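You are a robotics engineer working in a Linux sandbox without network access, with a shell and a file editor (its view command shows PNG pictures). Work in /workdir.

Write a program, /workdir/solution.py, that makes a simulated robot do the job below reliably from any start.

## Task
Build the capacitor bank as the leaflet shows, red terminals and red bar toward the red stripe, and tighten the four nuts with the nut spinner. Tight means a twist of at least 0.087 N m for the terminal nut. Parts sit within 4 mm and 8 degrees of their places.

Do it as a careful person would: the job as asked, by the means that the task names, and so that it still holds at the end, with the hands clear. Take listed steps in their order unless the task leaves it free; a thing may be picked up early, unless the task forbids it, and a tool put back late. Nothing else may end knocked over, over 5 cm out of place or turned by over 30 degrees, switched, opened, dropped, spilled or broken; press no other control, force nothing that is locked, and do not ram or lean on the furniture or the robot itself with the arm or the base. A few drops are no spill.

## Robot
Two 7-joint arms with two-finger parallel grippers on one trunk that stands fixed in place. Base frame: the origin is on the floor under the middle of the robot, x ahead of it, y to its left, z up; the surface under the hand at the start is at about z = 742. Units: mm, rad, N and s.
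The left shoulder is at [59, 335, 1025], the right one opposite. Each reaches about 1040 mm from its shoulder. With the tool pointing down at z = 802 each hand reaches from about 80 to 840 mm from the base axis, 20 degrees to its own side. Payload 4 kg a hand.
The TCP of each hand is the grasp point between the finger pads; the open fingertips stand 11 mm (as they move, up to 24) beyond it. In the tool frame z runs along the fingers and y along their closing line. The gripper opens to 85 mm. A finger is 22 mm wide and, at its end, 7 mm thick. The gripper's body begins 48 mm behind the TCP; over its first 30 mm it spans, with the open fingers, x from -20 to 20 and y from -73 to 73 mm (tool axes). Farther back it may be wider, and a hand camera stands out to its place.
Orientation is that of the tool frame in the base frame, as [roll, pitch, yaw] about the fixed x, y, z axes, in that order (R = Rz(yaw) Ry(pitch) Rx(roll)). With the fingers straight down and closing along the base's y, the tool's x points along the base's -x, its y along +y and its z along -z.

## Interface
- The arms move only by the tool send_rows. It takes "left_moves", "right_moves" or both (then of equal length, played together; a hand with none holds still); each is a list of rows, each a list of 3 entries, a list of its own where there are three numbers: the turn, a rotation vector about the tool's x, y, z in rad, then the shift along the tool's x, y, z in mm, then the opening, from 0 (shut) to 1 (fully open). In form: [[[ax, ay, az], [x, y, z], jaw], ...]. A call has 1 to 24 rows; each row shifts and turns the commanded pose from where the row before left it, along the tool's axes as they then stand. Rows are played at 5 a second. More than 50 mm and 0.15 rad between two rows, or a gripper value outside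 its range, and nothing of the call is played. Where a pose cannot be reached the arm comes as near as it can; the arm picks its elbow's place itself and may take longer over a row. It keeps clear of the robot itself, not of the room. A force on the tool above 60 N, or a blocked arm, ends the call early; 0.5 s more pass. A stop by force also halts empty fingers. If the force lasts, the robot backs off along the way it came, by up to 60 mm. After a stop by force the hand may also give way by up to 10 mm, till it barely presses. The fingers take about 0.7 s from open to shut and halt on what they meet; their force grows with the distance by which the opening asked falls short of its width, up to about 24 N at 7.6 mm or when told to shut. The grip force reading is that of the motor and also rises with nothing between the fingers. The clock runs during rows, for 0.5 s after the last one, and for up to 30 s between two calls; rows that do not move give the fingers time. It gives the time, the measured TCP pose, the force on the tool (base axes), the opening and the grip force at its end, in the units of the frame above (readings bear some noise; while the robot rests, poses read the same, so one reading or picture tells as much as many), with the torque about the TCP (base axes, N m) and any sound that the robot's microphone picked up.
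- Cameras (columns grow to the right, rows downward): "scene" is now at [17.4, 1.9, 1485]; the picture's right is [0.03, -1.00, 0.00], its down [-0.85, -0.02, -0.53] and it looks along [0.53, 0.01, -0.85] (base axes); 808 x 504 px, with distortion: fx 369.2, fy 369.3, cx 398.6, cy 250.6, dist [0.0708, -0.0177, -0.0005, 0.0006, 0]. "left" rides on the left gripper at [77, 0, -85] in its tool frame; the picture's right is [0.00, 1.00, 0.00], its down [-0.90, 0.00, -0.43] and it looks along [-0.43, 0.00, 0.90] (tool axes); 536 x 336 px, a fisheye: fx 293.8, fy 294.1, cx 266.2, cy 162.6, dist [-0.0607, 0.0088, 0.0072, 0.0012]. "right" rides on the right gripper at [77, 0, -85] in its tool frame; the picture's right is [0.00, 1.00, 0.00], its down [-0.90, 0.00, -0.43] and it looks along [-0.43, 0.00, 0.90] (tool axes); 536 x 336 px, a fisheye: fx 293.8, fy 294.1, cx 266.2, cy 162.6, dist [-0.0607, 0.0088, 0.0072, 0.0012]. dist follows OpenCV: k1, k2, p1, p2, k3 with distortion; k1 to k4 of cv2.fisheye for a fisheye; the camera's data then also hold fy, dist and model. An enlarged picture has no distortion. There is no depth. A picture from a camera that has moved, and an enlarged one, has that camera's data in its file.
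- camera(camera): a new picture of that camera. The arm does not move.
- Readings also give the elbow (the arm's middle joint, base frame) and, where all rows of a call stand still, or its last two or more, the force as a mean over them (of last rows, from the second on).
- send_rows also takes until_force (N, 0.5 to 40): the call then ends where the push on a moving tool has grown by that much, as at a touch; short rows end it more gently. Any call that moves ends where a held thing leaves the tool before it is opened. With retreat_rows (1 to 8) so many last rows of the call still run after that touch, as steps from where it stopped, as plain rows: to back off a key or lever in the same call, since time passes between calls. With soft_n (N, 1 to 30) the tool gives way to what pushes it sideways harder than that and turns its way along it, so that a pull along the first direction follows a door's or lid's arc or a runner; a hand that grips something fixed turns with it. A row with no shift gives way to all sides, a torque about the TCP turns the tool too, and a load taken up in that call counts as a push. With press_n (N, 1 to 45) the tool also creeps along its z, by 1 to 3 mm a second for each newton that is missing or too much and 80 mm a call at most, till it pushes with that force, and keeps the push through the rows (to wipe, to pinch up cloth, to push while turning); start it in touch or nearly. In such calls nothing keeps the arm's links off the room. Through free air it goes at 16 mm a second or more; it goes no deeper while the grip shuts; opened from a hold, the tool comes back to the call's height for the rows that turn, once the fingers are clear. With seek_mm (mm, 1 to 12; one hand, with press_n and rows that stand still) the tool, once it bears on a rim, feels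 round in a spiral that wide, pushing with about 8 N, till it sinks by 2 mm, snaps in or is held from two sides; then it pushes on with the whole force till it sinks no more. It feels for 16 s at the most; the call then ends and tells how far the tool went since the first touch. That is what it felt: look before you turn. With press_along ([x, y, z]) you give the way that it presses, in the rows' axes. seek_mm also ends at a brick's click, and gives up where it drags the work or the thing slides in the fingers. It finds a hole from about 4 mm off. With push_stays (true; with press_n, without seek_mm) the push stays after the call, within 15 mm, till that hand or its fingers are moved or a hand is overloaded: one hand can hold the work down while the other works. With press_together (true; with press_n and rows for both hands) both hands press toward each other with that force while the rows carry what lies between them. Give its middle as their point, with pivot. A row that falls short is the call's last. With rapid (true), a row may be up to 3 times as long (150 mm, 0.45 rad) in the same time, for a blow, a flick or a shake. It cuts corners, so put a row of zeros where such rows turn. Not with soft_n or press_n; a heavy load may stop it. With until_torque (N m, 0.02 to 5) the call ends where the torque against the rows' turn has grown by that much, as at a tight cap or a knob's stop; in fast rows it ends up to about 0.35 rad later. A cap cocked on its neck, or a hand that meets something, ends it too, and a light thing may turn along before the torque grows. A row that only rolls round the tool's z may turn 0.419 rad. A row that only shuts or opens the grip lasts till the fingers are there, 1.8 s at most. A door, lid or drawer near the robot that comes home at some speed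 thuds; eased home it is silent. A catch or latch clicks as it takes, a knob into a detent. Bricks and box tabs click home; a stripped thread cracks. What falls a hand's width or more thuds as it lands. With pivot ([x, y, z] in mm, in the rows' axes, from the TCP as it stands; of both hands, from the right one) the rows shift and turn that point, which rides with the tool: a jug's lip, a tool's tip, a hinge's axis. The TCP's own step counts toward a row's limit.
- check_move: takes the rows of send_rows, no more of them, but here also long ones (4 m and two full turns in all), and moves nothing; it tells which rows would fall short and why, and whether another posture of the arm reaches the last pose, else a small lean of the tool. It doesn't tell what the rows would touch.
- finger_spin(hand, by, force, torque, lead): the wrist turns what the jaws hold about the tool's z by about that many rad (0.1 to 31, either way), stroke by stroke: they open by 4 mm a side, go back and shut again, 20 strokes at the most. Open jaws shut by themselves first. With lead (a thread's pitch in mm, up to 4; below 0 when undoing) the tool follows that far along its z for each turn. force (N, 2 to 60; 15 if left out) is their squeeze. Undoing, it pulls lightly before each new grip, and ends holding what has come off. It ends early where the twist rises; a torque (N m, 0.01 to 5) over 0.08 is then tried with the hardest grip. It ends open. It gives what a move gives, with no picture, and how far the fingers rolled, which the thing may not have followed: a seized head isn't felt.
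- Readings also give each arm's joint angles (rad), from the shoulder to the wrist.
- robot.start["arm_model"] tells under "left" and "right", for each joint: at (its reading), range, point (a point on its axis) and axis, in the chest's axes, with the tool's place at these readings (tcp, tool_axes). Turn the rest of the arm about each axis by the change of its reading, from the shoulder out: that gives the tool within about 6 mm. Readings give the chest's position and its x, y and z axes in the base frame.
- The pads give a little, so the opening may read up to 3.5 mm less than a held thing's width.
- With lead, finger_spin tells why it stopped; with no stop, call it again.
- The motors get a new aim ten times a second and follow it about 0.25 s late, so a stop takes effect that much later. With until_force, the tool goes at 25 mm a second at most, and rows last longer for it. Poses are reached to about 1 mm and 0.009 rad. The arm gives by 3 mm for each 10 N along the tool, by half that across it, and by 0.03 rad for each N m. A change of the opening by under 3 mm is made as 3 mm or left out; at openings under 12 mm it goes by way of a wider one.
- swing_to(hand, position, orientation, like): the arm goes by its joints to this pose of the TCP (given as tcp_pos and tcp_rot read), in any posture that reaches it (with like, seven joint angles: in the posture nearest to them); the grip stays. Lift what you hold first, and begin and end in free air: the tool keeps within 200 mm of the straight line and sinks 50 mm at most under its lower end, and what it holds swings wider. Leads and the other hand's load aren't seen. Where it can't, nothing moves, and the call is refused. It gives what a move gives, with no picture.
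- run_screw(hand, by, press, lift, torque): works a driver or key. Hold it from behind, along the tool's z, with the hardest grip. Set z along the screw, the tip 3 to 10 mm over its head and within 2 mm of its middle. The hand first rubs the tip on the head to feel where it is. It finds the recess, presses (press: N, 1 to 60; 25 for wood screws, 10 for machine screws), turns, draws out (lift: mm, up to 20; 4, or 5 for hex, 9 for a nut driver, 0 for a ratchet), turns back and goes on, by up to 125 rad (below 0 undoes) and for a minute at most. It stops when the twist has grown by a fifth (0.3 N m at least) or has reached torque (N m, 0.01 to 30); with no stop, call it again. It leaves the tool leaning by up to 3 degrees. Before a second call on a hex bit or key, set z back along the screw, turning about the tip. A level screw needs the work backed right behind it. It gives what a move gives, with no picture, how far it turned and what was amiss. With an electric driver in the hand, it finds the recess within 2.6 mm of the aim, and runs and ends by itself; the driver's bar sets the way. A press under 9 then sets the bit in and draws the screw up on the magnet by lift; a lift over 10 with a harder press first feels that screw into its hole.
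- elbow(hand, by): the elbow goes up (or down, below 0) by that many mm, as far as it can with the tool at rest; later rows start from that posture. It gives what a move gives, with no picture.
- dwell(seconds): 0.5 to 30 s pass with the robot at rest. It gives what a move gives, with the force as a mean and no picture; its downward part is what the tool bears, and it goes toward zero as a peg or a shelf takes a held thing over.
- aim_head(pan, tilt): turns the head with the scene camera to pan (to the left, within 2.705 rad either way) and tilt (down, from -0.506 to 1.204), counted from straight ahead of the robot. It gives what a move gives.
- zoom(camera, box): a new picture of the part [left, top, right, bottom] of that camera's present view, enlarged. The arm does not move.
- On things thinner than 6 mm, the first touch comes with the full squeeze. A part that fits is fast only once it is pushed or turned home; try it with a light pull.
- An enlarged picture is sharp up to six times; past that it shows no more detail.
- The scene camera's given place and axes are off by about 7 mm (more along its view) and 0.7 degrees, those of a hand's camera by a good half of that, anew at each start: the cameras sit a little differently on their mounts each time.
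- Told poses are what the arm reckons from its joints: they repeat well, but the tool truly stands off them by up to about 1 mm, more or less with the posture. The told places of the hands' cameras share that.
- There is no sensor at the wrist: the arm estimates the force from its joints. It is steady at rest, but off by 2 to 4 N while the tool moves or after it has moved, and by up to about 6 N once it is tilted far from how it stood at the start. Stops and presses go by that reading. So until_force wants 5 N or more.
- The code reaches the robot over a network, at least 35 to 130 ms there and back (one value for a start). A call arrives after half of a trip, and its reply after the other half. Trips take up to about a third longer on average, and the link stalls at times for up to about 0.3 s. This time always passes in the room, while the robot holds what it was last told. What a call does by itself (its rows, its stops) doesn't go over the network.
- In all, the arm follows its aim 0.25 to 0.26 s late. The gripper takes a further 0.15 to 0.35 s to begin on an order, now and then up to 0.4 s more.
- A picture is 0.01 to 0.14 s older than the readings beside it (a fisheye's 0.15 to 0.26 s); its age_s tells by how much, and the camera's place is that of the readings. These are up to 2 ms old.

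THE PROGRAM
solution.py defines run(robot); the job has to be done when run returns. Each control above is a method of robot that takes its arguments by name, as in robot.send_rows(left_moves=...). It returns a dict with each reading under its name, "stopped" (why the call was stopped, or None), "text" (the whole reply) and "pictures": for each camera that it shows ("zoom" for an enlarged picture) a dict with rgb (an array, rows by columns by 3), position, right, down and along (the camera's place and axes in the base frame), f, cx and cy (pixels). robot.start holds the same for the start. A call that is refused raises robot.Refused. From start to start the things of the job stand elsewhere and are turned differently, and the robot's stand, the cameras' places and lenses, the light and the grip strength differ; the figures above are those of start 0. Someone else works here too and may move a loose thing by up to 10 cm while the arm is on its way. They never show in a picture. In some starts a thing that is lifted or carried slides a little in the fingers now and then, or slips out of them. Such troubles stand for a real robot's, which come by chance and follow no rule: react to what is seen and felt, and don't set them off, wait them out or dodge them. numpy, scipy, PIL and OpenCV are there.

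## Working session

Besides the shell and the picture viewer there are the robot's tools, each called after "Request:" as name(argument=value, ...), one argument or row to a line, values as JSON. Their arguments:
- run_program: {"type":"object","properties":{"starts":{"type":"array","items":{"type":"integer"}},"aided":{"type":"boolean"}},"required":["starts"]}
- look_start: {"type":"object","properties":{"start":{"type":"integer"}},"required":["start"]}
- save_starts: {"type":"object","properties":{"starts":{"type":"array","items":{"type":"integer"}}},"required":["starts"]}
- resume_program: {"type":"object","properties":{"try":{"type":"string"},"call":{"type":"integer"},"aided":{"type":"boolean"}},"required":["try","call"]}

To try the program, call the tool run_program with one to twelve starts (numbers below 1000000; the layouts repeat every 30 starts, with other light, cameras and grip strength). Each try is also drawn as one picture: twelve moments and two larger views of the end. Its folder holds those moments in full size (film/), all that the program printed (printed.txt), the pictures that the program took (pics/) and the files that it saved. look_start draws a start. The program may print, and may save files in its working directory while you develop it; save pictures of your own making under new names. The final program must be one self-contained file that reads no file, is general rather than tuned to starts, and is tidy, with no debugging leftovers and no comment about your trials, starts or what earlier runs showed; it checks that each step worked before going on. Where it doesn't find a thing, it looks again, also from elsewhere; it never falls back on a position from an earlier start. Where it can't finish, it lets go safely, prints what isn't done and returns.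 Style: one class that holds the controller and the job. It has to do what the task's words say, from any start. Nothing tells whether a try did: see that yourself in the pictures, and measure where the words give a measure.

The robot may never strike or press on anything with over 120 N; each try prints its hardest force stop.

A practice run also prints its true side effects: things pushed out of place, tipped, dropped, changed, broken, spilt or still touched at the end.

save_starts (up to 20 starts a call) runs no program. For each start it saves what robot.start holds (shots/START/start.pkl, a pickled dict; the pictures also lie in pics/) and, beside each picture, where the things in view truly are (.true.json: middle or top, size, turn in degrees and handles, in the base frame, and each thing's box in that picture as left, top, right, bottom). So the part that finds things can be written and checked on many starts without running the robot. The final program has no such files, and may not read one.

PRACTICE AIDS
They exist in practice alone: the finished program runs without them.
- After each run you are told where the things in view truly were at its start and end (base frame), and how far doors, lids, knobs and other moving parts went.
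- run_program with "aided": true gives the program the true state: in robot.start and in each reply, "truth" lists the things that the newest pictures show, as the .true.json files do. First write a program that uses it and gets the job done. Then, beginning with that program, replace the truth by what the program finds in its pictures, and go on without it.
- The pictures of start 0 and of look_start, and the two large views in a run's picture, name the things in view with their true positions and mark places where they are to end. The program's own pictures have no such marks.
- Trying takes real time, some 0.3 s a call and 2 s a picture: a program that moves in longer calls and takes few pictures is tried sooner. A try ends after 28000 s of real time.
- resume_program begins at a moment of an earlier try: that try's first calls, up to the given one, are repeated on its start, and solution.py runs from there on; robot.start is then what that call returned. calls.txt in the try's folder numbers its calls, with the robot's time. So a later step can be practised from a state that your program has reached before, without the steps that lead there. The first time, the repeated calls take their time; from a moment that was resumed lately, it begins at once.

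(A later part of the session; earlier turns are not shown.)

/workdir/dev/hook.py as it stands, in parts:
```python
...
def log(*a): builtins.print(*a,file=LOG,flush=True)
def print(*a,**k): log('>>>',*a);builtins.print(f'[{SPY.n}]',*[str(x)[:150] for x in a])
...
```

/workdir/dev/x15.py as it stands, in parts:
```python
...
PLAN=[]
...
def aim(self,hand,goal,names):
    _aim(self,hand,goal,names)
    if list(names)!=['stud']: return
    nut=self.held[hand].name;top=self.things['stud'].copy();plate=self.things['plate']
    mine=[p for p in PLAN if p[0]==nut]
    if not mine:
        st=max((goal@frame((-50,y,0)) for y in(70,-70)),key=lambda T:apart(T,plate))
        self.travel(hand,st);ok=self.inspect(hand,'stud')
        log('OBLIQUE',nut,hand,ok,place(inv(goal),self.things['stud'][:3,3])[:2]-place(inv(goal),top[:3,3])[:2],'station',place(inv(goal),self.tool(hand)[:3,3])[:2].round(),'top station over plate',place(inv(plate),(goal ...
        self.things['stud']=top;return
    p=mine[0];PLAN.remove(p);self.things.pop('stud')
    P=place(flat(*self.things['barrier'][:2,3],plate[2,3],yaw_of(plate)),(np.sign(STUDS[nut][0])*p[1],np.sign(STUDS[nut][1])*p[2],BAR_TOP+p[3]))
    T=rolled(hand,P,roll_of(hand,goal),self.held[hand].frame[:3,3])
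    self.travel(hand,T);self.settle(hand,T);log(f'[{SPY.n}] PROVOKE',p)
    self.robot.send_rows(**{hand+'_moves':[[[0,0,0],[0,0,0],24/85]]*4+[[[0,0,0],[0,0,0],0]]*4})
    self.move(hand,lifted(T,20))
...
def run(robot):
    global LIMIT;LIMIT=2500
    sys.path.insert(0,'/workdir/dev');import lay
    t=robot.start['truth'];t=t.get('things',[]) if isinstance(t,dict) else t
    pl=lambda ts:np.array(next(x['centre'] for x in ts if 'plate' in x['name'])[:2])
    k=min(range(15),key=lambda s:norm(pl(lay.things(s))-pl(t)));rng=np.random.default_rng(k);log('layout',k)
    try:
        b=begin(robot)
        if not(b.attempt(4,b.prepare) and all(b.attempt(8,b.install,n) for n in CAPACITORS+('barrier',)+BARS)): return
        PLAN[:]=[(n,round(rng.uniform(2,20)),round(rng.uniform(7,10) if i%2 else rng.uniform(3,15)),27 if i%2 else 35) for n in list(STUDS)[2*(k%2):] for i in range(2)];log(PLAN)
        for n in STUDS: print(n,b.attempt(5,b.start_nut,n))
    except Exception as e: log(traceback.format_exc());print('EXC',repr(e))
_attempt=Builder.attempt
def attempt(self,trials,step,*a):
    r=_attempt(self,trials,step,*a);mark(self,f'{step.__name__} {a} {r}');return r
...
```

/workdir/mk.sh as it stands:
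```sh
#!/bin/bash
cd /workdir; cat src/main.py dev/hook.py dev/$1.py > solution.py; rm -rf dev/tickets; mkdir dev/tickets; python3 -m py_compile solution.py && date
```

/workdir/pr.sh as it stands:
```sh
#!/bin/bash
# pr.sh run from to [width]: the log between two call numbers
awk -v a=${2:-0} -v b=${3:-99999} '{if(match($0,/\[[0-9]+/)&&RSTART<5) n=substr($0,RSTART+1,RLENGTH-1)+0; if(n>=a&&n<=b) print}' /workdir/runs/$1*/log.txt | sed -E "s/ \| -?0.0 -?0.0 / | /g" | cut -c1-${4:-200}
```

```bash
cd /workdir; python3 - <<'EOF'
s=open('dev/x15.py').read()
a=s.index("        st=max((goal@frame");b=s.index("    p=mine[0]")
s=s[:a]+"        return\n"+s[b:]
s=s.replace("LIMIT=2500","LIMIT=1750")
a=s.index("        PLAN[:]=");b=s.index("    except Exception as e")
s=s[:a]+'''        order=['nut 1','nut 3'] if k%2==0 else ['nut 2','nut 4']
        PLAN[:]=[(n,round(rng.uniform(5,19)),round(rng.uniform(6,11)),26.5) for n in order[(k//2)%2:]];log(PLAN)
        for n in order:
            ok=b.attempt(4,b.start_nut,n);print(n,ok)
            if not ok: break
'''+s[b:]
open('dev/x16.py','w').write(s)
EOF
cat dev/x16.py | tail -32; ./mk.sh x16; cat /tmp/m1.txt /tmp/m2.txt | grep -v Tight | cut -c1-600 | tail -8; pkill -f mock.py
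```

```text
    _aim(self,hand,goal,names)
    if list(names)!=['stud']: return
    nut=self.held[hand].name;top=self.things['stud'].copy();plate=self.things['plate']
    mine=[p for p in PLAN if p[0]==nut]
    if not mine:
        return
    p=mine[0];PLAN.remove(p);self.things.pop('stud')
    P=place(flat(*self.things['barrier'][:2,3],plate[2,3],yaw_of(plate)),(np.sign(STUDS[nut][0])*p[1],np.sign(STUDS[nut][1])*p[2],BAR_TOP+p[3]))
    T=rolled(hand,P,roll_of(hand,goal),self.held[hand].frame[:3,3])
    self.travel(hand,T);self.settle(hand,T);log(f'[{SPY.n}] PROVOKE',p)
    self.robot.send_rows(**{hand+'_moves':[[[0,0,0],[0,0,0],24/85]]*4+[[[0,0,0],[0,0,0],0]]*4})
    self.move(hand,lifted(T,20))
Builder.aim=aim
def run(robot):
    global LIMIT;LIMIT=1750
    sys.path.insert(0,'/workdir/dev');import lay
    t=robot.start['truth'];t=t.get('things',[]) if isinstance(t,dict) else t
    pl=lambda ts:np.array(next(x['centre'] for x in ts if 'plate' in x['name'])[:2])
    k=min(range(15),key=lambda s:norm(pl(lay.things(s))-pl(t)));rng=np.random.default_rng(k);log('layout',k)
    try:
        b=begin(robot)
        if not(b.attempt(4,b.prepare) and all(b.attempt(8,b.install,n) for n in CAPACITORS+('barrier',)+BARS)): return
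        order=['nut 1','nut 3'] if k%2==0 else ['nut 2','nut 4']
        PLAN[:]=[(n,round(rng.uniform(5,19)),round(rng.uniform(6,11)),26.5) for n in order[(k//2)%2:]];log(PLAN)
        for n in order:
            ok=b.attempt(4,b.start_nut,n);print(n,ok)
            if not ok: break
    except Exception as e: log(traceback.format_exc());print('EXC',repr(e))
_attempt=Builder.attempt
def attempt(self,trials,step,*a):
    r=_attempt(self,trials,step,*a);mark(self,f'{step.__name__} {a} {r}');return r
Builder.attempt=attempt
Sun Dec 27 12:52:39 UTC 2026
--- 3
--- 4
Trouble: the fingers did not get hold of the capacitor 1
calls 979 t 1981 on 9 gaps [-0.18, -0.18, -0.18, -0.18] spinner 0 caps [-3, -3] {'pictures': 214, 'slip': 3, 'hit fallen capacitor: install fetch relocate pick grip': 2, 'hit fallen capacitor: clear_hands grip': 2, 'hit fallen capacitor: clear_hands': 1, 'hit spinner: tighten take_spinner fetch relocate put_down release grip': 2}
--- 5
calls 938 t 1909 on 9 gaps [-0.18, -0.18, -0.18, -0.18] spinner 0 caps [-3, -4] {'pictures': 208, 'slip': 3}
--- 6
calls 1073 t 2155 on 9 gaps [-0.18, -0.18, -0.19, -0.18] spinner 0 caps [-3, -1] {'pictures': 237, 'slip': 4}
```

```bash
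cd /workdir/dev; tail -12 mock.py; timeout 70 python3 -u -c "
import faulthandler,sys,runpy
faulthandler.dump_traceback_later(20,repeat=True)
sys.argv=['mock.py','0.03','1','3']
runpy.run_path('mock.py',run_name='__main__')" 2>&1 | cut -c1-200 | grep -v "runpy\|numpy\|scipy" | head -50
```

```text
            P=min((P@flat(0,0,0,2*np.pi*i/sym) for i in range(sym)),key=lambda Q:norm(turn_of(inv(guess)@Q)))
            if norm(turn_of(inv(guess)@P))<.6: return P.copy(),.95
    return guess,.3
main.rise_between=lambda *a:0;main.search=search;main.locate=locate;main.fit=lambda v,k,g,*a,**kw:(g,.9,np.eye(4))
if __name__=='__main__':
    slip=float(sys.argv[1]);shake=int(sys.argv[2])
    for seed in map(int,sys.argv[3:]):
        r=R(seed%15,seed,slip,shake);b=B(r);print('---',seed)
        main.print=lambda *a:None if 'slipped' in str(a) or 'is built' in str(a) else print(*a)
        try: b.work()
        except Exception as e: print('EXC',repr(e),[(f.name,f.lineno) for f in traceback.extract_tb(e.__traceback__)][2:])
        print('calls',r.n,'t',round(r.t),'on',sum(o.on for o in r.o),'gaps',[round(float(o.gap),2) for o in r.o if o.kind=='nut' and o.gap is not None],'spinner %.0f'%apart(r.one('spinner').pose,r.home),'caps',[round(np.degrees(yaw_of(inv(r.plate)@o.pose))) for o in r.o if o.kind=='capacitor'],dict(r.log))
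--- 3
Timeout (0:00:20)!
Thread 0x00007fa381b41780 (most recent call first):
  File "/workdir/src/main.py", line 206 in posture
  File "/workdir/src/main.py", line 220 in ease_of
  File "/workdir/src/main.py", line 1083 in plan
  File "/workdir/src/main.py", line 1191 in relocate
  File "/workdir/src/main.py", line 1246 in fetch
  File "/workdir/src/main.py", line 1330 in install
  File "/workdir/src/main.py", line 1659 in attempt
  File "/workdir/src/main.py", line 1672 in work
  File "mock.py", line 150 in <module>
  File "<string>", line 5 in <module>
Timeout (0:00:20)!
Thread 0x00007fa381b41780 (most recent call first):
  <invalid frame>
Timeout (0:00:20)!
Thread 0x00007fa381b41780 (most recent call first):
  File "/workdir/src/main.py", line 159 in clearance
  File "mock.py", line 100 in check
  File "mock.py", line 117 in send_rows
  File "/workdir/src/main.py", line 730 in call
  File "/workdir/src/main.py", line 755 in play
  File "/workdir/src/main.py", line 779 in approach
  File "/workdir/src/main.py", line 1119 in pick
  File "/workdir/src/main.py", line 1243 in fetch
  File "/workdir/src/main.py", line 1330 in install
  File "/workdir/src/main.py", line 1659 in attempt
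  File "/workdir/src/main.py", line 1672 in work
  File "mock.py", line 150 in <module>
  File "<string>", line 5 in <module>
```

Request:
run_program(
  starts=[300,301,302,303,304,305,306,307,308,309,310,311],
  aided=true,
)

```text
start 300: the program ran to its end; ended at 732 s after 464 calls; force stops 0; side effects: none; picture: runs/030_start300/film.png
truly, at the start (base frame, mm): capacitor clamp plate middle [458.0, 44.0, 756.0], turned -27.0 degrees; brown stud capacitor middle [624.0, 276.0, 790.0], turned 128.0 degrees; brown stud capacitor middle [430.0, -85.0, 790.0], turned 20.0 degrees; cream insulating barrier middle [557.0, -91.0, 753.0], turned -140.0 degrees; red bus bar middle [663.0, 118.0, 755.0], turned 105.0 degrees; blue bus bar middle [368.0, 234.0, 755.0], turned -158.0 degrees; nut spinner middle [492.0, -218.0, 757.0], turned 10.0 degrees; wooden peg holder middle [579.0, 70.0, 752.0], turned -90.0 degrees; yellow test lead middle [445.0, -373.0, 744.0]; green test lead middle [335.0, -373.0, 744.0]
truly, at the end (base frame, mm): capacitor clamp plate middle [458.0, 43.0, 756.0], turned -27.0 degrees; brown stud capacitor middle [486.0, 30.0, 795.0], turned -27.0 degrees; brown stud capacitor middle [430.0, 57.0, 795.0], turned -30.0 degrees; cream insulating barrier middle [458.0, 44.0, 838.0], turned 154.0 degrees; red bus bar middle [452.0, 33.0, 846.0], turned -26.0 degrees; blue bus bar middle [464.0, 53.0, 846.0], turned 154.0 degrees; terminal nut middle [579.0, 91.0, 760.0], turned -90.0 degrees; terminal nut middle [579.0, 49.0, 760.0], turned -90.0 degrees; terminal nut middle [579.0, 7.0, 760.0], turned -90.0 degrees; nut spinner middle [492.0, -218.0, 757.0], turned 10.0 degrees; wooden peg holder middle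 [579.0, 70.0, 752.0], turned -90.0 degrees; yellow test lead middle [445.0, -373.0, 744.0]; green test lead middle [335.0, -373.0, 744.0]; tested charger middle [682.0, -400.0, 786.0], turned -90.0 degrees; capacitor bank leaflet middle [806.0, 116.0, 874.0], turned -86.0 degrees; green banana plug middle [357.0, -522.0, 748.0], turned -90.0 degrees
[271] Trouble: the nut 1 has slipped out of the left hand
[334] Trouble: the fingers did not get hold of the nut 1
[396] Trouble: the fingers did not get hold of the nut 1
[463] Trouble: the nut 1 has slipped out of the left hand
[464] nut 1 False

start 301: the program ran to its end; ended at 755 s after 494 calls; force stops 0; side effects: kb nut0 is still touched; picture: runs/030_start301/film.png
truly, at the start (base frame, mm): capacitor clamp plate middle [405.0, 76.0, 756.0], turned -100.0 degrees; brown stud capacitor middle [432.0, 217.0, 790.0], turned 10.0 degrees; brown stud capacitor middle [265.0, 259.0, 790.0], turned 57.0 degrees; cream insulating barrier middle [484.0, 313.0, 753.0], turned -86.0 degrees; red bus bar middle [277.0, 156.0, 755.0], turned 65.0 degrees; blue bus bar middle [324.0, -80.0, 755.0], turned 133.0 degrees; terminal nut middle [551.0, 65.0, 760.0], turned -84.0 degrees; terminal nut middle [556.0, 23.0, 760.0], turned -84.0 degrees; terminal nut middle [560.0, -18.0, 760.0], turned -84.0 degrees; terminal nut middle [565.0, -60.0, 760.0], turned -84.0 degrees; nut spinner middle [495.0, -202.0, 757.0], turned -7.0 degrees; wooden peg holder middle [558.0, 3.0, 752.0], turned -84.0 degrees; capacitor bank leaflet middle [744.0, 23.0, 874.0], turned -86.0 degrees; yellow test lead middle [395.0, -373.0, 744.0]; tested charger middle [632.0, -400.0, 786.0], turned -90.0 degrees
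truly, at the end (base frame, mm): capacitor clamp plate middle [405.0, 76.0, 756.0], turned -100.0 degrees; brown stud capacitor middle [399.0, 45.0, 795.0], turned -102.0 degrees; brown stud capacitor middle [410.0, 106.0, 795.0], turned -102.0 degrees; cream insulating barrier middle [404.0, 77.0, 838.0], turned -101.0 degrees; red bus bar middle [394.0, 77.0, 846.0], turned -102.0 degrees; blue bus bar middle [415.0, 73.0, 846.0], turned 79.0 degrees; terminal nut middle [406.0, 54.0, 838.0], turned -62.0 degrees; terminal nut middle [409.0, 43.0, 842.0], turned -11.0 degrees; terminal nut middle [415.0, 81.0, 837.0], turned 156.0 degrees; terminal nut middle [565.0, -60.0, 760.0], turned -84.0 degrees; wooden peg holder middle [558.0, 3.0, 752.0], turned -84.0 degrees; nut spinner middle [495.0, -202.0, 757.0], turned -7.0 degrees; capacitor bank leaflet middle [744.0, 23.0, 874.0], turned -86.0 degrees; yellow banana plug middle [372.0, -522.0, 748.0], turned -91.0 degrees; yellow banana plug middle [417.0, -522.0, 748.0], turned -90.0 degrees; green banana plug middle [307.0, -522.0, 748.0], turned -90.0 degrees
[282] Trouble: the nut 2 has slipped out of the left hand
[358] nut 2 True
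[391] Trouble: the nut 4 has slipped out of the left hand
[424] Trouble: the finger did not get behind the nut 4
[460] Trouble: the finger did not get behind the nut 4
[493] Trouble: the finger did not get behind the nut 4
[494] nut 4 False

start 302: the program ran to its end; ended at 857 s after 524 calls; force stops 0; side effects: none; picture: runs/030_start302/film.png
truly, at the start (base frame, mm): capacitor clamp plate middle [399.0, 156.0, 756.0], turned 94.0 degrees; brown stud capacitor middle [575.0, 232.0, 790.0], turned 165.0 degrees; brown stud capacitor middle [361.0, 316.0, 790.0], turned -159.0 degrees; cream insulating barrier middle [275.0, 126.0, 753.0], turned 67.0 degrees; red bus bar middle [418.0, -23.0, 755.0], turned 11.0 degrees; blue bus bar middle [490.0, -67.0, 755.0], turned 96.0 degrees; terminal nut middle [524.0, 64.0, 760.0], turned -95.0 degrees; terminal nut middle [520.0, 22.0, 760.0], turned -95.0 degrees; nut spinner middle [334.0, -73.0, 757.0], turned 0.0 degrees; wooden peg holder middle [525.0, 85.0, 752.0], turned -95.0 degrees; capacitor bank leaflet middle [754.0, 146.0, 874.0], turned -84.0 degrees
truly, at the end (base frame, mm): capacitor clamp plate middle [399.0, 156.0, 756.0], turned 94.0 degrees; brown stud capacitor middle [397.0, 187.0, 795.0], turned 97.0 degrees; brown stud capacitor middle [401.0, 125.0, 795.0], turned 98.0 degrees; cream insulating barrier middle [398.0, 156.0, 838.0], turned 94.0 degrees; red bus bar middle [410.0, 157.0, 846.0], turned 93.0 degrees; blue bus bar middle [388.0, 154.0, 846.0], turned -87.0 degrees; terminal nut middle [408.0, 188.0, 842.0], turned -116.0 degrees; terminal nut middle [524.0, 64.0, 760.0], turned -95.0 degrees; terminal nut middle [520.0, 22.0, 760.0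], turned -95.0 degrees; wooden peg holder middle [525.0, 85.0, 752.0], turned -95.0 degrees; nut spinner middle [334.0, -73.0, 757.0], turned 0.0 degrees; capacitor bank leaflet middle [754.0, 146.0, 874.0], turned -84.0 degrees; yellow banana plug middle [372.0, -522.0, 748.0], turned -91.0 degrees; yellow banana plug middle [417.0, -522.0, 748.0], turned -90.0 degrees; green banana plug middle [307.0, -522.0, 748.0], turned -90.0 degrees; yellow test lead middle [395.0, -373.0, 744.0]
[83] Trouble: the capacitor 1 has slipped out of the left hand
[319] nut 1 True
[349] Trouble: the nut 3 has slipped out of the left hand
[396] Trouble: the fingers did not get hold of the nut 3
[524] nut 3 True

start 303: the program ran to its end; ended at 798 s after 507 calls; force stops 0; side effects: none; picture: runs/030_start303/film.png
truly, at the start (base frame, mm): capacitor clamp plate middle [543.0, 170.0, 756.0], turned 159.0 degrees; brown stud capacitor middle [338.0, -100.0, 790.0], turned -147.0 degrees; brown stud capacitor middle [366.0, 200.0, 790.0], turned -5.0 degrees; cream insulating barrier middle [578.0, -191.0, 753.0], turned 168.0 degrees; red bus bar middle [436.0, -162.0, 755.0], turned 81.0 degrees; blue bus bar middle [336.0, -18.0, 755.0], turned -165.0 degrees; terminal nut middle [452.0, 45.0, 760.0], turned -75.0 degrees; terminal nut middle [463.0, 5.0, 760.0], turned -75.0 degrees; terminal nut middle [474.0, -36.0, 760.0], turned -75.0 degrees; terminal nut middle [485.0, -76.0, 760.0], turned -75.0 degrees; wooden peg holder middle [468.0, -15.0, 752.0], turned -75.0 degrees; nut spinner middle [389.0, -275.0, 757.0], turned 4.0 degrees; capacitor bank leaflet middle [794.0, 10.0, 874.0], turned -95.0 degrees; yellow test lead middle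 [445.0, -473.0, 744.0]; tested charger middle [682.0, -500.0, 786.0], turned -90.0 degrees
truly, at the end (base frame, mm): capacitor clamp plate middle [543.0, 169.0, 756.0], turned 159.0 degrees; brown stud capacitor middle [514.0, 181.0, 795.0], turned 161.0 degrees; brown stud capacitor middle [572.0, 158.0, 795.0], turned 161.0 degrees; cream insulating barrier middle [543.0, 170.0, 838.0], turned 158.0 degrees; red bus bar middle [546.0, 179.0, 846.0], turned 158.0 degrees; blue bus bar middle [539.0, 158.0, 846.0], turned -22.0 degrees; terminal nut middle [510.0, 170.0, 842.0], turned 10.0 degrees; terminal nut middle [568.0, 147.0, 842.0], turned -169.0 degrees; terminal nut middle [474.0, -36.0, 760.0], turned -75.0 degrees; terminal nut middle [485.0, -76.0, 760.0], turned -75.0 degrees; wooden peg holder middle [468.0, -15.0, 752.0], turned -75.0 degrees; capacitor bank leaflet middle [794.0, 10.0, 874.0], turned -95.0 degrees; green test lead middle [335.0, -473.0, 744.0]; yellow test lead middle [445.0, -473.0, 744.0]
[293] nut 2 True
[324] Trouble: the nut 4 has slipped out of the left hand
[380] Trouble: the fingers did not get hold of the nut 4
[507] nut 4 True

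start 304: the program ran to its end; ended at 839 s after 506 calls; force stops 0; side effects: none; picture: runs/030_start304/film.png
truly, at the start (base frame, mm): capacitor clamp plate middle [446.0, 252.0, 756.0], turned -111.0 degrees; brown stud capacitor middle [325.0, 103.0, 790.0], turned -77.0 degrees; brown stud capacitor middle [352.0, -97.0, 790.0], turned 126.0 degrees; cream insulating barrier middle [447.0, -158.0, 753.0], turned 90.0 degrees; red bus bar middle [578.0, -65.0, 755.0], turned 123.0 degrees; blue bus bar middle [260.0, -126.0, 755.0], turned 91.0 degrees; terminal nut middle [485.0, 47.0, 760.0], turned -91.0 degrees; terminal nut middle [485.0, 5.0, 760.0], turned -91.0 degrees; terminal nut middle [484.0, -37.0, 760.0], turned -91.0 degrees; terminal nut middle [483.0, -79.0, 760.0], turned -91.0 degrees; nut spinner middle [421.0, -260.0, 757.0], turned -5.0 degrees; wooden peg holder middle [484.0, -16.0, 752.0], turned -91.0 degrees; capacitor bank leaflet middle [759.0, 32.0, 874.0], turned -89.0 degrees; tested charger middle [632.0, -450.0, 786.0], turned -90.0 degrees; yellow test lead middle [395.0, -423.0, 744.0]; green test lead middle [285.0, -423.0, 744.0]
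truly, at the end (base frame, mm): capacitor clamp plate middle [446.0, 252.0, 756.0], turned -111.0 degrees; brown stud capacitor middle [474.0, 270.0, 806.0], turned -124.0 degrees; brown stud capacitor middle [438.0, 222.0, 796.0], turned -118.0 degrees; cream insulating barrier middle [468.0, 236.0, 848.0], turned 37.0 degrees; red bus bar middle [463.0, 239.0, 856.0], turned -142.0 degrees; blue bus bar middle [478.0, 230.0, 848.0], turned 35.0 degrees; terminal nut middle [474.0, 250.0, 847.0], turned 10.0 degrees; terminal nut middle [485.0, 5.0, 760.0], turned -91.0 degrees; terminal nut middle [484.0, -37.0, 760.0], turned -91.0 degrees; terminal nut middle [483.0, -79.0, 760.0], turned -91.0 degrees; wooden peg holder middle [484.0, -16.0, 752.0], turned -91.0 degrees; capacitor bank leaflet middle [759.0, 32.0, 874.0], turned -89.0 degrees; yellow test lead middle [395.0, -423.0, 744.0]; yellow banana plug middle [372.0, -572.0, 748.0], turned -90.0 degrees; yellow banana plug middle [418.0, -572.0, 748.0], turned -90.0 degrees; green test lead middle [285.0, -423.0, 744.0]
[119] Trouble: the capacitor 2 has slipped out of the left hand
[180] Trouble: the barrier has slipped out of the left hand
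[323] Trouble: the nut 1 has slipped out of the left hand
[368] Trouble: the finger did not get behind the nut 1
[428] Trouble: the nut 1 has slipped out of the left hand
[505] Trouble: the barrier or the red bar is not seen in its place
[506] nut 1 False

start 305: the program ran to its end; ended at 718 s after 403 calls; force stops 0; side effects: kb nut0 is still touched; picture: runs/030_start305/film.png
truly, at the start (base frame, mm): capacitor clamp plate middle [401.0, -86.0, 756.0], turned -76.0 degrees; brown stud capacitor middle [557.0, 9.0, 790.0], turned -108.0 degrees; brown stud capacitor middle [516.0, -113.0, 790.0], turned -12.0 degrees; cream insulating barrier middle [595.0, -201.0, 753.0], turned -14.0 degrees; red bus bar middle [529.0, 118.0, 755.0], turned 172.0 degrees; blue bus bar middle [379.0, -341.0, 755.0], turned 112.0 degrees; terminal nut middle [638.0, 79.0, 760.0], turned -94.0 degrees; terminal nut middle [635.0, 37.0, 760.0], turned -94.0 degrees; terminal nut middle [633.0, -5.0, 760.0], turned -94.0 degrees; terminal nut middle [630.0, -46.0, 760.0], turned -94.0 degrees; nut spinner middle [564.0, -356.0, 757.0], turned 9.0 degrees; wooden peg holder middle [634.0, 16.0, 752.0], turned -94.0 degrees; yellow test lead middle [495.0, -523.0, 744.0]; capacitor bank leaflet middle [857.0, 28.0, 874.0], turned -90.0 degrees
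truly, at the end (base frame, mm): capacitor clamp plate middle [401.0, -86.0, 756.0], turned -76.0 degrees; brown stud capacitor middle [394.0, -56.0, 795.0], turned -77.0 degrees; brown stud capacitor middle [408.0, -117.0, 795.0], turned -76.0 degrees; cream insulating barrier middle [401.0, -88.0, 838.0], turned -77.0 degrees; red bus bar middle [391.0, -89.0, 846.0], turned -77.0 degrees; blue bus bar middle [412.0, -85.0, 846.0], turned 103.0 degrees; terminal nut middle [649.0, 29.0, 760.0], turned -97.0 degrees; terminal nut middle [645.0, -13.0, 760.0], turned -98.0 degrees; terminal nut middle [642.0, -54.0, 760.0], turned -98.0 degrees; wooden peg holder middle [647.0, 8.0, 752.0], turned -95.0 degrees; capacitor bank leaflet middle [857.0, 28.0, 874.0], turned -90.0 degrees; nut spinner middle [564.0, -356.0, 757.0], turned 9.0 degrees; green test lead middle [385.0, -523.0, 744.0]
[270] Trouble: the fingers did not get hold of the nut 2
[324] Trouble: the nut 2 has slipped out of the left hand
[395] Trouble: the left hand did not arrive (stopped in row 7 (left hand): the arm was blocked (upper arm on something outside); the commanded pose is now the measur
[402] Trouble: the left hand did not arrive (stopped in row 7 (left hand): the arm was blocked (upper arm on something outside); the commanded pose is now the measur
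[403] nut 2 False

start 306: the program ran to its end; ended at 790 s after 449 calls; force stops 0; side effects: none; picture: runs/030_start306/film.png
truly, at the start (base frame, mm): capacitor clamp plate middle [400.0, 38.0, 756.0], turned -178.0 degrees; brown stud capacitor middle [272.0, -121.0, 790.0], turned -65.0 degrees; brown stud capacitor middle [264.0, 2.0, 790.0], turned -46.0 degrees; cream insulating barrier middle [468.0, -121.0, 753.0], turned 84.0 degrees; red bus bar middle [309.0, -190.0, 755.0], turned 161.0 degrees; blue bus bar middle [403.0, -165.0, 755.0], turned -77.0 degrees; terminal nut middle [555.0, 11.0, 760.0], turned -102.0 degrees; terminal nut middle [547.0, -30.0, 760.0], turned -102.0 degrees; terminal nut middle [538.0, -71.0, 760.0], turned -102.0 degrees; nut spinner middle [344.0, -274.0, 757.0], turned 11.0 degrees; wooden peg holder middle [551.0, -10.0, 752.0], turned -102.0 degrees; capacitor bank leaflet middle [740.0, -5.0, 874.0], turned -100.0 degrees; yellow test lead middle [395.0, -473.0, 744.0]; tested charger middle [632.0, -500.0, 786.0], turned -90.0 degrees; green test lead middle [285.0, -473.0, 744.0]
truly, at the end (base frame, mm): capacitor clamp plate middle [400.0, 38.0, 756.0], turned -179.0 degrees; brown stud capacitor middle [369.0, 37.0, 795.0], turned 179.0 degrees; brown stud capacitor middle [431.0, 38.0, 795.0], turned 178.0 degrees; cream insulating barrier middle [401.0, 37.0, 838.0], turned -179.0 degrees; red bus bar middle [400.0, 49.0, 846.0], turned -180.0 degrees; blue bus bar middle [400.0, 27.0, 846.0], turned 0.0 degrees; terminal nut middle [369.0, 48.0, 842.0], turned 152.0 degrees; terminal nut middle [547.0, -30.0, 760.0], turned -102.0 degrees; terminal nut middle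 [538.0, -71.0, 760.0], turned -102.0 degrees; wooden peg holder middle [551.0, -10.0, 752.0], turned -102.0 degrees; nut spinner middle [344.0, -274.0, 757.0], turned 11.0 degrees; capacitor bank leaflet middle [740.0, -5.0, 874.0], turned -100.0 degrees; yellow test lead middle [395.0, -473.0, 744.0]; green test lead middle [285.0, -473.0, 744.0]
[297] nut 1 True
[325] Trouble: the nut 3 has slipped out of the left hand
[449] nut 3 True

start 307: the program ran to its end; ended at 926 s after 526 calls; force stops 0; side effects: kb minus is still touched; kb barrier is still touched; picture: runs/030_start307/film.png
truly, at the start (base frame, mm): capacitor clamp plate middle [369.0, 132.0, 756.0], turned -5.0 degrees; brown stud capacitor middle [429.0, -34.0, 790.0], turned 99.0 degrees; brown stud capacitor middle [560.0, 133.0, 790.0], turned -15.0 degrees; cream insulating barrier middle [553.0, -172.0, 753.0], turned -51.0 degrees; red bus bar middle [407.0, -160.0, 755.0], turned -65.0 degrees; blue bus bar middle [334.0, -137.0, 755.0], turned 76.0 degrees; terminal nut middle [579.0, 41.0, 760.0], turned -64.0 degrees; terminal nut middle [597.0, 3.0, 760.0], turned -64.0 degrees; terminal nut middle [616.0, -35.0, 760.0], turned -64.0 degrees; nut spinner middle [516.0, -293.0, 757.0], turned -2.0 degrees; wooden peg holder middle [606.0, -16.0, 752.0], turned -64.0 degrees; capacitor bank leaflet middle [797.0, -76.0, 874.0], turned -86.0 degrees; yellow test lead middle [445.0, -473.0, 744.0]; tested charger middle [682.0, -500.0, 786.0], turned -90.0 degrees; green test lead middle [335.0, -473.0, 744.0]
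truly, at the end (base frame, mm): capacitor clamp plate middle [369.0, 132.0, 756.0], turned -5.0 degrees; brown stud capacitor middle [338.0, 135.0, 795.0], turned 0.0 degrees; brown stud capacitor middle [401.0, 130.0, 795.0], turned -1.0 degrees; cream insulating barrier middle [370.0, 131.0, 838.0], turned 175.0 degrees; red bus bar middle [369.0, 121.0, 846.0], turned -5.0 degrees; blue bus bar middle [370.0, 143.0, 846.0], turned 175.0 degrees; terminal nut middle [401.0, 141.0, 842.0], turned 85.0 degrees; wooden peg holder middle [605.0, -16.0, 752.0], turned -65.0 degrees; green test lead middle [335.0, -473.0, 744.0]; yellow test lead middle [445.0, -473.0, 744.0]
[187] Trouble: the barrier would not go into its place
[355] nut 2 True
[389] Trouble: the nut 4 has slipped out of the left hand
[433] Trouble: the finger did not get behind the nut 4
[479] Trouble: the finger did not get behind the nut 4
[525] Trouble: the finger did not get behind the nut 4
[526] nut 4 False

start 308: the program ran to its end; ended at 908 s after 522 calls; force stops 0; side effects: none; picture: runs/030_start308/film.png
truly, at the start (base frame, mm): capacitor clamp plate middle [314.0, -8.0, 756.0], turned 23.0 degrees; brown stud capacitor middle [312.0, 232.0, 790.0], turned -40.0 degrees; brown stud capacitor middle [453.0, 26.0, 790.0], turned 89.0 degrees; cream insulating barrier middle [467.0, -140.0, 753.0], turned -104.0 degrees; red bus bar middle [435.0, 180.0, 755.0], turned 145.0 degrees; blue bus bar middle [587.0, -49.0, 755.0], turned 125.0 degrees; terminal nut middle [525.0, 181.0, 760.0], turned -52.0 degrees; terminal nut middle [550.0, 148.0, 760.0], turned -52.0 degrees; terminal nut middle [576.0, 115.0, 760.0], turned -52.0 degrees; terminal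 nut middle [602.0, 82.0, 760.0], turned -52.0 degrees; nut spinner middle [427.0, -227.0, 756.0], turned -3.0 degrees; capacitor bank leaflet middle [763.0, -25.0, 874.0], turned -90.0 degrees; wooden peg holder middle [563.0, 131.0, 752.0], turned -52.0 degrees; tested charger middle [632.0, -400.0, 786.0], turned -90.0 degrees; yellow test lead middle [395.0, -373.0, 744.0]; green test lead middle [285.0, -373.0, 744.0]
truly, at the end (base frame, mm): capacitor clamp plate middle [314.0, -8.0, 756.0], turned 23.0 degrees; brown stud capacitor middle [286.0, -21.0, 795.0], turned 20.0 degrees; brown stud capacitor middle [343.0, 4.0, 795.0], turned 23.0 degrees; cream insulating barrier middle [314.0, -8.0, 838.0], turned -157.0 degrees; red bus bar middle [319.0, -19.0, 846.0], turned 23.0 degrees; blue bus bar middle [310.0, 2.0, 846.0], turned -157.0 degrees; terminal nut middle [525.0, 181.0, 760.0], turned -52.0 degrees; terminal nut middle [239.0, 273.0, 747.0], turned 28.0 degrees; terminal nut middle [290.0, -31.0, 843.0], turned -7.0 degrees; terminal nut middle [313.0, -176.0, 744.0], turned 109.0 degrees; yellow banana plug middle [372.0, -522.0, 748.0], turned -90.0 degrees; yellow banana plug middle [418.0, -522.0, 748.0], turned -90.0 degrees; green banana plug middle [308.0, -522.0, 748.0], turned -90.0 degrees; yellow test lead middle [395.0, -373.0, 744.0]; green banana plug middle [262.0, -522.0, 748.0], turned -90.0 degrees
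[146] Trouble: the barrier is not where it was
[203] Trouble: the red bar has slipped out of the left hand
[228] Trouble: the red bar has slipped out of the left hand
[337] Trouble: the nut 1 has slipped out of the left hand
[410] nut 1 True
[446] Trouble: the nut 3 has slipped out of the left hand
[511] Trouble: the left hand did not arrive (stopped in row 2 (left hand): the arm was blocked (upper arm on something outside); the commanded pose is now the measur
[519] Trouble: the left hand did not arrive (stopped in row 2 (left hand): the arm was blocked; the commanded pose is now the measured one)
[521] Trouble: the nut 3 has slipped out of the left hand
[522] nut 3 False

start 309: the program ran to its end; ended at 722 s after 423 calls; force stops 0; side effects: kb nut3 is still touched; picture: runs/030_start309/film.png
truly, at the start (base frame, mm): capacitor clamp plate middle [454.0, -52.0, 756.0], turned -92.0 degrees; brown stud capacitor middle [551.0, 109.0, 790.0], turned -114.0 degrees; brown stud capacitor middle [545.0, 210.0, 790.0], turned 54.0 degrees; cream insulating barrier middle [538.0, -216.0, 753.0], turned 121.0 degrees; red bus bar middle [444.0, -208.0, 755.0], turned -123.0 degrees; blue bus bar middle [345.0, -120.0, 755.0], turned -4.0 degrees; nut spinner middle [422.0, -323.0, 756.0], turned -4.0 degrees; wooden peg holder middle [598.0, -23.0, 752.0], turned -86.0 degrees; capacitor bank leaflet middle [808.0, -116.0, 874.0], turned -88.0 degrees; yellow test lead middle [445.0, -473.0, 744.0]; tested charger middle [682.0, -500.0, 786.0], turned -90.0 degrees; green test lead middle [335.0, -473.0, 744.0]
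truly, at the end (base frame, mm): capacitor clamp plate middle [454.0, -52.0, 756.0], turned -92.0 degrees; brown stud capacitor middle [455.0, -21.0, 795.0], turned -93.0 degrees; brown stud capacitor middle [454.0, -83.0, 795.0], turned -95.0 degrees; cream insulating barrier middle [454.0, -53.0, 838.0], turned 89.0 degrees; red bus bar middle [443.0, -51.0, 846.0], turned -92.0 degrees; blue bus bar middle [465.0, -54.0, 846.0], turned 89.0 degrees; terminal nut middle [593.0, 40.0, 760.0], turned -86.0 degrees; terminal nut middle [596.0, -2.0, 760.0], turned -86.0 degrees; terminal nut middle [600.0, -44.0, 760.0], turned -86.0 degrees; wooden peg holder middle [598.0, -23.0, 752.0], turned -86.0 degrees; capacitor bank leaflet middle [808.0, -116.0, 874.0], turned -88.0 degrees; green test lead middle [335.0, -473.0, 744.0]; yellow test lead middle [445.0, -473.0, 744.0]
[287] Trouble: the nut 2 has slipped out of the left hand
[346] Trouble: the fingers did not get hold of the nut 2
[415] Trouble: the left hand did not arrive (stopped in row 7 (left hand): the arm was blocked (upper arm on something outside); the commanded pose is now the measur
[422] Trouble: the left hand did not arrive (stopped in row 7 (left hand): the arm was blocked; the commanded pose is now the measured one)
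[423] nut 2 False

start 310: the program ran to its end; ended at 853 s after 493 calls; force stops 0; side effects: kb nut2 on the floor; picture: runs/030_start310/film.png
truly, at the start (base frame, mm): capacitor clamp plate middle [439.0, -58.0, 756.0], turned 91.0 degrees; brown stud capacitor middle [508.0, 130.0, 790.0], turned 25.0 degrees; brown stud capacitor middle [341.0, -89.0, 790.0], turned -98.0 degrees; cream insulating barrier middle [618.0, -70.0, 753.0], turned -99.0 degrees; red bus bar middle [366.0, 221.0, 755.0], turned -98.0 degrees; blue bus bar middle [613.0, 74.0, 755.0], turned 122.0 degrees; terminal nut middle [549.0, -25.0, 760.0], turned -91.0 degrees; nut spinner middle [501.0, -252.0, 757.0], turned 16.0 degrees; wooden peg holder middle [549.0, -4.0, 752.0], turned -91.0 degrees; yellow test lead middle [445.0, -423.0, 744.0]; capacitor bank leaflet middle [793.0, 95.0, 874.0], turned -97.0 degrees; green test lead middle [335.0, -423.0, 744.0]
truly, at the end (base frame, mm): capacitor clamp plate middle [440.0, -57.0, 756.0], turned 91.0 degrees; brown stud capacitor middle [440.0, -25.0, 795.0], turned 84.0 degrees; brown stud capacitor middle [440.0, -88.0, 795.0], turned 88.0 degrees; cream insulating barrier middle [440.0, -57.0, 838.0], turned -89.0 degrees; red bus bar middle [451.0, -57.0, 846.0], turned 90.0 degrees; blue bus bar middle [429.0, -55.0, 846.0], turned -89.0 degrees; terminal nut middle [451.0, -26.0, 842.0], turned 0.0 degrees; terminal nut middle [416.0, -264.0, 2.0], turned 33.0 degrees; wooden peg holder middle [549.0, -4.0, 752.0], turned -91.0 degrees; nut spinner middle [501.0, -252.0, 757.0], turned 16.0 degrees; capacitor bank leaflet middle [793.0, 95.0, 874.0], turned -97.0 degrees; yellow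 test lead middle [445.0, -423.0, 744.0]; green test lead middle [335.0, -423.0, 744.0]; green banana plug middle [358.0, -572.0, 748.0], turned -90.0 degrees; yellow banana plug middle [422.0, -572.0, 748.0], turned -90.0 degrees; green banana plug middle [312.0, -572.0, 748.0], turned -90.0 degrees
[164] Trouble: the barrier has slipped out of the left hand
[327] nut 1 True
[359] Trouble: the nut 3 has slipped out of the left hand
[424] Trouble: the nut 3 has slipped out of the left hand
[493] nut 3 True

start 311: the program ran to its end; ended at 702 s after 453 calls; force stops 0; side effects: none; picture: runs/030_start311/film.png
truly, at the start (base frame, mm): capacitor clamp plate middle [476.0, -17.0, 756.0], turned -94.0 degrees; brown stud capacitor middle [480.0, 173.0, 790.0], turned 164.0 degrees; brown stud capacitor middle [650.0, 72.0, 790.0], turned 152.0 degrees; cream insulating barrier middle [363.0, -222.0, 753.0], turned -13.0 degrees; red bus bar middle [693.0, -32.0, 755.0], turned 83.0 degrees; blue bus bar middle [358.0, -41.0, 755.0], turned -92.0 degrees; terminal nut middle [577.0, 13.0, 760.0], turned -90.0 degrees; terminal nut middle [577.0, -29.0, 760.0], turned -90.0 degrees; terminal nut middle [577.0, -71.0, 760.0], turned -90.0 degrees; terminal nut middle [577.0, -113.0, 760.0], turned -90.0 degrees; nut spinner middle [555.0, -195.0, 757.0], turned 17.0 degrees; wooden peg holder middle [577.0, -50.0, 752.0], turned -90.0 degrees; yellow test lead middle [445.0, -473.0, 744.0]; capacitor bank leaflet middle [828.0, -115.0, 874.0], turned -88.0 degrees; green test lead middle [335.0, -473.0, 744.0]; tested charger middle [682.0, -500.0, 786.0], turned -90.0 degrees
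truly, at the end (base frame, mm): capacitor clamp plate middle [476.0, -17.0, 756.0], turned -94.0 degrees; brown stud capacitor middle [477.0, 14.0, 795.0], turned -95.0 degrees; brown stud capacitor middle [473.0, -48.0, 795.0], turned -96.0 degrees; cream insulating barrier middle [476.0, -18.0, 838.0], turned 87.0 degrees; red bus bar middle [465.0, -17.0, 846.0], turned -94.0 degrees; blue bus bar middle [486.0, -19.0, 846.0], turned 86.0 degrees; terminal nut middle [488.0, 13.0, 842.0], turned -5.0 degrees; wooden peg holder middle [577.0, -50.0, 752.0], turned -90.0 degrees; nut spinner middle [555.0, -195.0, 757.0], turned 17.0 degrees; capacitor bank leaflet middle [828.0, -115.0, 874.0], turned -88.0 degrees; green test lead middle [335.0, -473.0, 744.0]; yellow test lead middle [445.0, -473.0, 744.0]
[300] nut 2 True
[331] Trouble: the nut 4 has slipped out of the left hand
[386] Trouble: the nut 4 has slipped out of the left hand
[453] nut 4 True
```

```bash
cd /workdir; ./pr.sh 030_start305 370 403 230; echo ======; ./pr.sh 030_start309 392 423 230;  echo ======; ./pr.sh 030_start308 480 522 230
```

```text
[370 t640 r999] approach left (419.4 -69.7 858.9 | -180.0 0.0 -76.7) 8.00 2 -> -0.40 F [0.5, 0.9, -0.4] w 15.9
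      miss (-0.1 -0.1 0.4 | 0.1) in plate [-11.6   22.65  93.87] None
[373 t643 r1012] approach left (423.6 -87.7 858.9 | -180.0 0.0 -76.7) 8.00 2 -> -0.30 F [-1.9, 1.8, -2.7] w 15.9
      miss (-0.0 -0.1 0.3 | 0.1) in plate [ 7.   22.36 93.97] None
[381 t653 r1026] approach left (418.4 -113.1 860.0 | -180.0 0.0 -76.7) 8.00 4.00 -> -0.90 F [-0.2, 0.1, 0.0] w 15.9
      miss (0.4 -0.4 0.9 | -0.1 -0.1 0.1) in plate [30.75 11.24 94.47] None
[387 t658 r1038] grip left 0 -> 9.90 F [0.2, 2.2, -1.4] w 9.9
[388 t659 r1041] check_hold left -> (0.0 -0.0 26.0 | -180.0 0.0 0.0)
[388 t659 r1041] pick nut 2 <left (-7.0 0.0 26.4 | 180.0 0.0 180.0) -> (418.4 -113.1 860.0 | -180.0 0.0 -76.7)> -> None
[392 t671 r1069] survey nut 2 holder -> None plate(400,-86|-75) holder(646,6|-95) leaflet(764,28|-89) spinner(544,-362|8) 
        truth plate(401,-86,756|-76,0) capacitor(394,-56,795|-77,0) capacitor(408,-117,795|-76,0) barrier(401,-88,838|-77,0) red bar(391,-89,846|-77,0) blue bar(412,-85,846|103,0) nut(404,328,1157|-121,0) nut(649,29,760|-97,0) nut
   [395] send_rows {} => ['the left upper arm leant on something, up to 51 N', 'hardest press of base, trunk or arm so far: 45 N', 'stops so far: 1', 'stopped in row 7 (left hand): the arm was blocked (upper arm on something outsi
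>>> Trouble: the left hand did not arrive (stopped in row 7 (left hand): the arm was blocked (upper arm on something outside); the commanded pose is now the measured one)
[399 t702 r1138] survey nut 2 holder -> None plate(400,-86|-75) holder(646,6|-95) leaflet(764,28|-89) spinner(544,-362|8) 
        truth plate(401,-86,756|-76,0) capacitor(394,-56,795|-77,0) capacitor(408,-117,795|-76,0) barrier(401,-88,838|-77,0) red bar(391,-89,846|-77,0) blue bar(412,-85,846|103,0) nut(403,328,1157|-121,0) nut(649,29,760|-97,0) nut
   [402] send_rows {} => ['the left upper arm leant on something, up to 43 N', 'hardest press of base, trunk or arm so far: 45 N', 'stops so far: 2', 'stopped in row 7 (left hand): the arm was blocked (upper arm on something outsi
>>> Trouble: the left hand did not arrive (stopped in row 7 (left hand): the arm was blocked (upper arm on something outside); the commanded pose is now the measured one)
=== MARK start_nut ('nut 2',) False call 403 t 717.9 r 1174
>>> nut 2 False
======
[394 t655 r1005] approach left (476.4 -59.0 859.1 | 180.0 0.0 88.4) 8.00 2 -> 0.40 F [2.5, 1.6, 0.1] w 16.1
      miss (0.5 0.3 -0.4 | 0.0 0.2 -0.1) in plate [ 6.02 21.5  94.67] None
[403 t664 r1021] approach left (465.8 -82.3 860.2 | 180.0 0.0 88.4) 8.00 4.00 -> 0.20 F [0.8, 1.3, 0.7] w 16.1
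      miss (0.0 -0.1 -0.2 | 0.1 0.1 0.1) in plate [30.12 11.27 95.57] None
[407 t668 r1030] grip left 0 -> 10.10 F [0.5, 0.8, 1.0] w 10.1
[408 t669 r1033] check_hold left -> (0.0 -0.0 26.0 | -180.0 0.0 0.0)
[408 t669 r1033] pick nut 2 <left (-7.0 0.0 26.4 | 180.0 0.0 0.0) -> (465.8 -82.3 860.2 | 180.0 0.0 88.4)> -> None
[412 t677 r1051] survey nut 2 holder -> None plate(455,-51|-91) holder(598,-22|94) leaflet(716,-116|-89) spinner(404,-316|-4) 
        truth plate(454,-52,756|-92,0) capacitor(455,-21,795|-93,0) capacitor(454,-83,795|-95,0) barrier(454,-53,838|89,0) red bar(443,-51,846|-92,0) blue bar(465,-54,846|89,0) nut(593,40,760|-86,0) nut(596,-2,760|-86,0) nut(600,-
   [415] send_rows {} => ['the left upper arm leant on something, up to 46 N', 'hardest press of base, trunk or arm so far: 38 N', 'stops so far: 1', 'stopped in row 7 (left hand): the arm was blocked (upper arm on something outsi
>>> Trouble: the left hand did not arrive (stopped in row 7 (left hand): the arm was blocked (upper arm on something outside); the commanded pose is now the measured one)
[419 t706 r1118] survey nut 2 holder -> None plate(455,-51|-91) holder(598,-22|94) leaflet(716,-116|-89) spinner(404,-316|-4) 
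        truth plate(454,-52,756|-92,0) capacitor(455,-21,795|-93,0) capacitor(454,-83,795|-95,0) barrier(454,-53,838|89,0) red bar(443,-51,846|-92,0) blue bar(465,-54,846|89,0) nut(593,40,760|-86,0) nut(596,-2,760|-86,0) nut(600,-
   [422] send_rows {} => ['the left upper arm leant on something, up to 89 N', 'hardest press of base, trunk or arm so far: 60 N', 'stops so far: 2', 'stopped in row 7 (left hand): the arm was blocked'] clear_hands/lay_aside/put_d
>>> Trouble: the left hand did not arrive (stopped in row 7 (left hand): the arm was blocked; the commanded pose is now the measured one)
   [423] dwell {} => ['the left upper arm leant on something, up to 49 N', 'hardest press of base, trunk or arm so far: 60 N', 'stops so far: 3', 'stopped (left hand): the arm was blocked (upper arm on something outside)'] 
=== MARK start_nut ('nut 2',) False call 423 t 722.1 r 1154
>>> nut 2 False
======
[482 t819 r1244] approach left (310.8 -32.6 870.5 | 180.0 0.0 23.6) 8.00 2 -> 0.89 F [0.4, 0.2, 1.6] w 16.0
      miss (-0.0 -0.1 -0.9 | -0.2 0.1 0.1) in plate [-12.86 -20.8  106.17] None
[483 t820 r1245] approach left (311.5 -34.4 870.5 | 180.0 0.0 23.6) 8.00 2 -> 0.19 F [-0.1, 0.9, 1.0] w 16.0
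      miss (0.0 0.1 -0.2 | -0.2 0.1 0.1) in plate [-12.77 -22.9  105.47] None
[484 t822 r1249] approach left (311.5 -34.4 859.5 | 180.0 0.0 23.6) 8.00 2 -> -0.01 F [1.0, 0.3, 1.8] w 16.0
      miss (0.3 0.2 0.0 | 0.1 0.0 -0.3) in plate [-12.54 -22.9   94.27] None
[487 t826 r1264] approach left (328.5 -27.0 859.5 | 180.0 0.0 23.6) 8.00 2 -> 0.19 F [-0.6, 0.2, 0.6] w 16.0
      miss (-0.3 0.2 -0.2 | 0.1 0.0 -0.3) in plate [  5.33 -22.73  94.47] None
[497 t837 r1279] approach left (345.6 -7.4 860.6 | 180.0 0.0 23.6) 8.00 4.00 -> 0.09 F [-0.1, 1.4, 2.3] w 16.0
      miss (-0.5 0.4 -0.1 | 0.1 0.0 0.2) in plate [ 28.54 -11.47  95.47] None
[502 t842 r1291] grip left 0 -> 9.90 F [0.9, 0.7, 1.7] w 9.9
[503 t843 r1295] check_hold left -> (0.0 -0.0 26.0 | -180.0 0.0 0.0)
[503 t843 r1295] pick nut 3 <left (7.0 0.0 26.4 | 180.0 0.0 0.0) -> (345.6 -7.4 860.6 | 180.0 0.0 23.6)> -> None
[507 t850 r1310] survey nut 3 holder -> None plate(314,-8|22) holder(563,131|127) leaflet(666,-24|-89) spinner(410,-228|-4) 
        truth plate(314,-8,756|23,0) capacitor(286,-21,795|20,0) capacitor(343,4,795|23,0) barrier(314,-8,838|-157,0) red bar(319,-19,846|23,0) blue bar(310,2,846|-157,0) nut(525,181,760|-52,0) nut(404,325,1157|60,179) nut(290,-31
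[510 t866 r1338] check_hold left -> (0.0 -0.0 26.0 | -180.0 0.0 0.0)
   [511] send_rows {} => ['the left upper arm leant on something, up to 78 N', 'hardest press of base, trunk or arm so far: 77 N', 'stops so far: 1', 'stopped in row 2 (left hand): the arm was blocked (upper arm on something outsi
>>> Trouble: the left hand did not arrive (stopped in row 2 (left hand): the arm was blocked (upper arm on something outside); the commanded pose is now the measured one)
[515 t883 r1364] survey nut 3 holder -> None plate(314,-8|22) holder(563,131|127) leaflet(666,-24|-89) spinner(410,-228|-4) 
        truth plate(314,-8,756|23,0) capacitor(286,-21,795|20,0) capacitor(343,4,795|23,0) barrier(314,-8,838|-157,0) red bar(319,-19,846|23,0) blue bar(310,2,846|-157,0) nut(525,181,760|-52,0) nut(404,324,1156|60,179) nut(290,-31
[518 t899 r1387] check_hold left -> (0.0 -0.0 26.0 | -180.0 0.0 0.0)
   [519] send_rows {} => ['the left upper arm leant on something, up to 71 N', 'hardest press of base, trunk or arm so far: 77 N', 'stops so far: 2', 'stopped in row 2 (left hand): the arm was blocked'] clear_hands/lay_aside/put_d
>>> Trouble: the left hand did not arrive (stopped in row 2 (left hand): the arm was blocked; the commanded pose is now the measured one)
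   [520] send_rows {} => ['the left upper arm leant on something, up to 10 N', 'heard: thud', 'hardest press of base, trunk or arm so far: 77 N', 'stops so far: 2', 'stopped in row 20 (left hand): the held thing left the tool'] cl
[521 t907 r1398] grip left 19.90 -> 20.10 F [0.3, -0.2, 0.5] w 20.1
>>> Trouble: the nut 3 has slipped out of the left hand
=== MARK start_nut ('nut 3',) False call 522 t 908.0 r 1399
>>> nut 3 False
```

```bash
cd /workdir; sed -n 392,404p runs/030_start305/calls.txt | cut -c1-420; echo; sed -n 412,424p runs/030_start309/calls.txt | cut -c1-420; echo; sed -n 507,522p runs/030_start308/calls.txt | cut -c1-420; ls runs/030_start309 | head -30; grep -l "upper arm\|forearm\|leant" runs/*/log.txt
```

```text
392 671.2 s zoom
393 676.4 s send_rows
394 684.9 s swing_to
395 687.1 s send_rows
396 692.6 s send_rows
397 700.9 s swing_to
398 701.9 s aim_head
399 702.0 s zoom
400 706.3 s send_rows
401 714.6 s swing_to
402 716.8 s send_rows
403 717.9 s dwell

412 677.5 s zoom
413 681.4 s send_rows
414 690.0 s swing_to
415 692.1 s send_rows
416 696.7 s send_rows
417 705.4 s swing_to
418 706.4 s aim_head
419 706.5 s zoom
420 710.6 s send_rows
421 719.3 s swing_to
422 721.5 s send_rows
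423 722.1 s dwell

507 850.3 s zoom
508 854.9 s send_rows
509 863.5 s swing_to
510 865.8 s send_rows
511 867.8 s send_rows
512 872.7 s send_rows
513 881.4 s swing_to
514 882.6 s aim_head
515 882.8 s zoom
516 887.6 s send_rows
517 896.2 s swing_to
518 898.6 s send_rows
519 900.1 s send_rows
520 905.2 s send_rows
521 906.8 s send_rows
522 908.0 s dwell
c0314.jpg
c0314.pkl
c0374.jpg
c0374.pkl
calls.txt
f0010_plate.jpg
f0037_plate.jpg
f0069_capacitor.jpg
f0074_capacitor.jpg
f0087_capacitor.jpg
f0091_plate.jpg
f0096_capacitor.jpg
f0105_capacitor.jpg
f0110_capacitor.jpg
f0115_capacitor.jpg
f0122_capacitor.jpg
f0126_plate.jpg
f0131_capacitor.jpg
f0137_capacitor.jpg
f0142_barrier.jpg
f0149_barrier.jpg
f0158_barrier.jpg
f0162_capacitor.jpg
f0164_capacitor.jpg
f0169_barrier.jpg
f0176_barrier.jpg
f0181_redbar.jpg
f0188_redbar.jpg
f0188_redbar.pkl
f0196_redbar.jpg
runs/027_start240/log.txt
runs/027_start242/log.txt
runs/027_start243/log.txt
runs/029_start279/log.txt
runs/030_start305/log.txt
runs/030_start308/log.txt
runs/030_start309/log.txt
```

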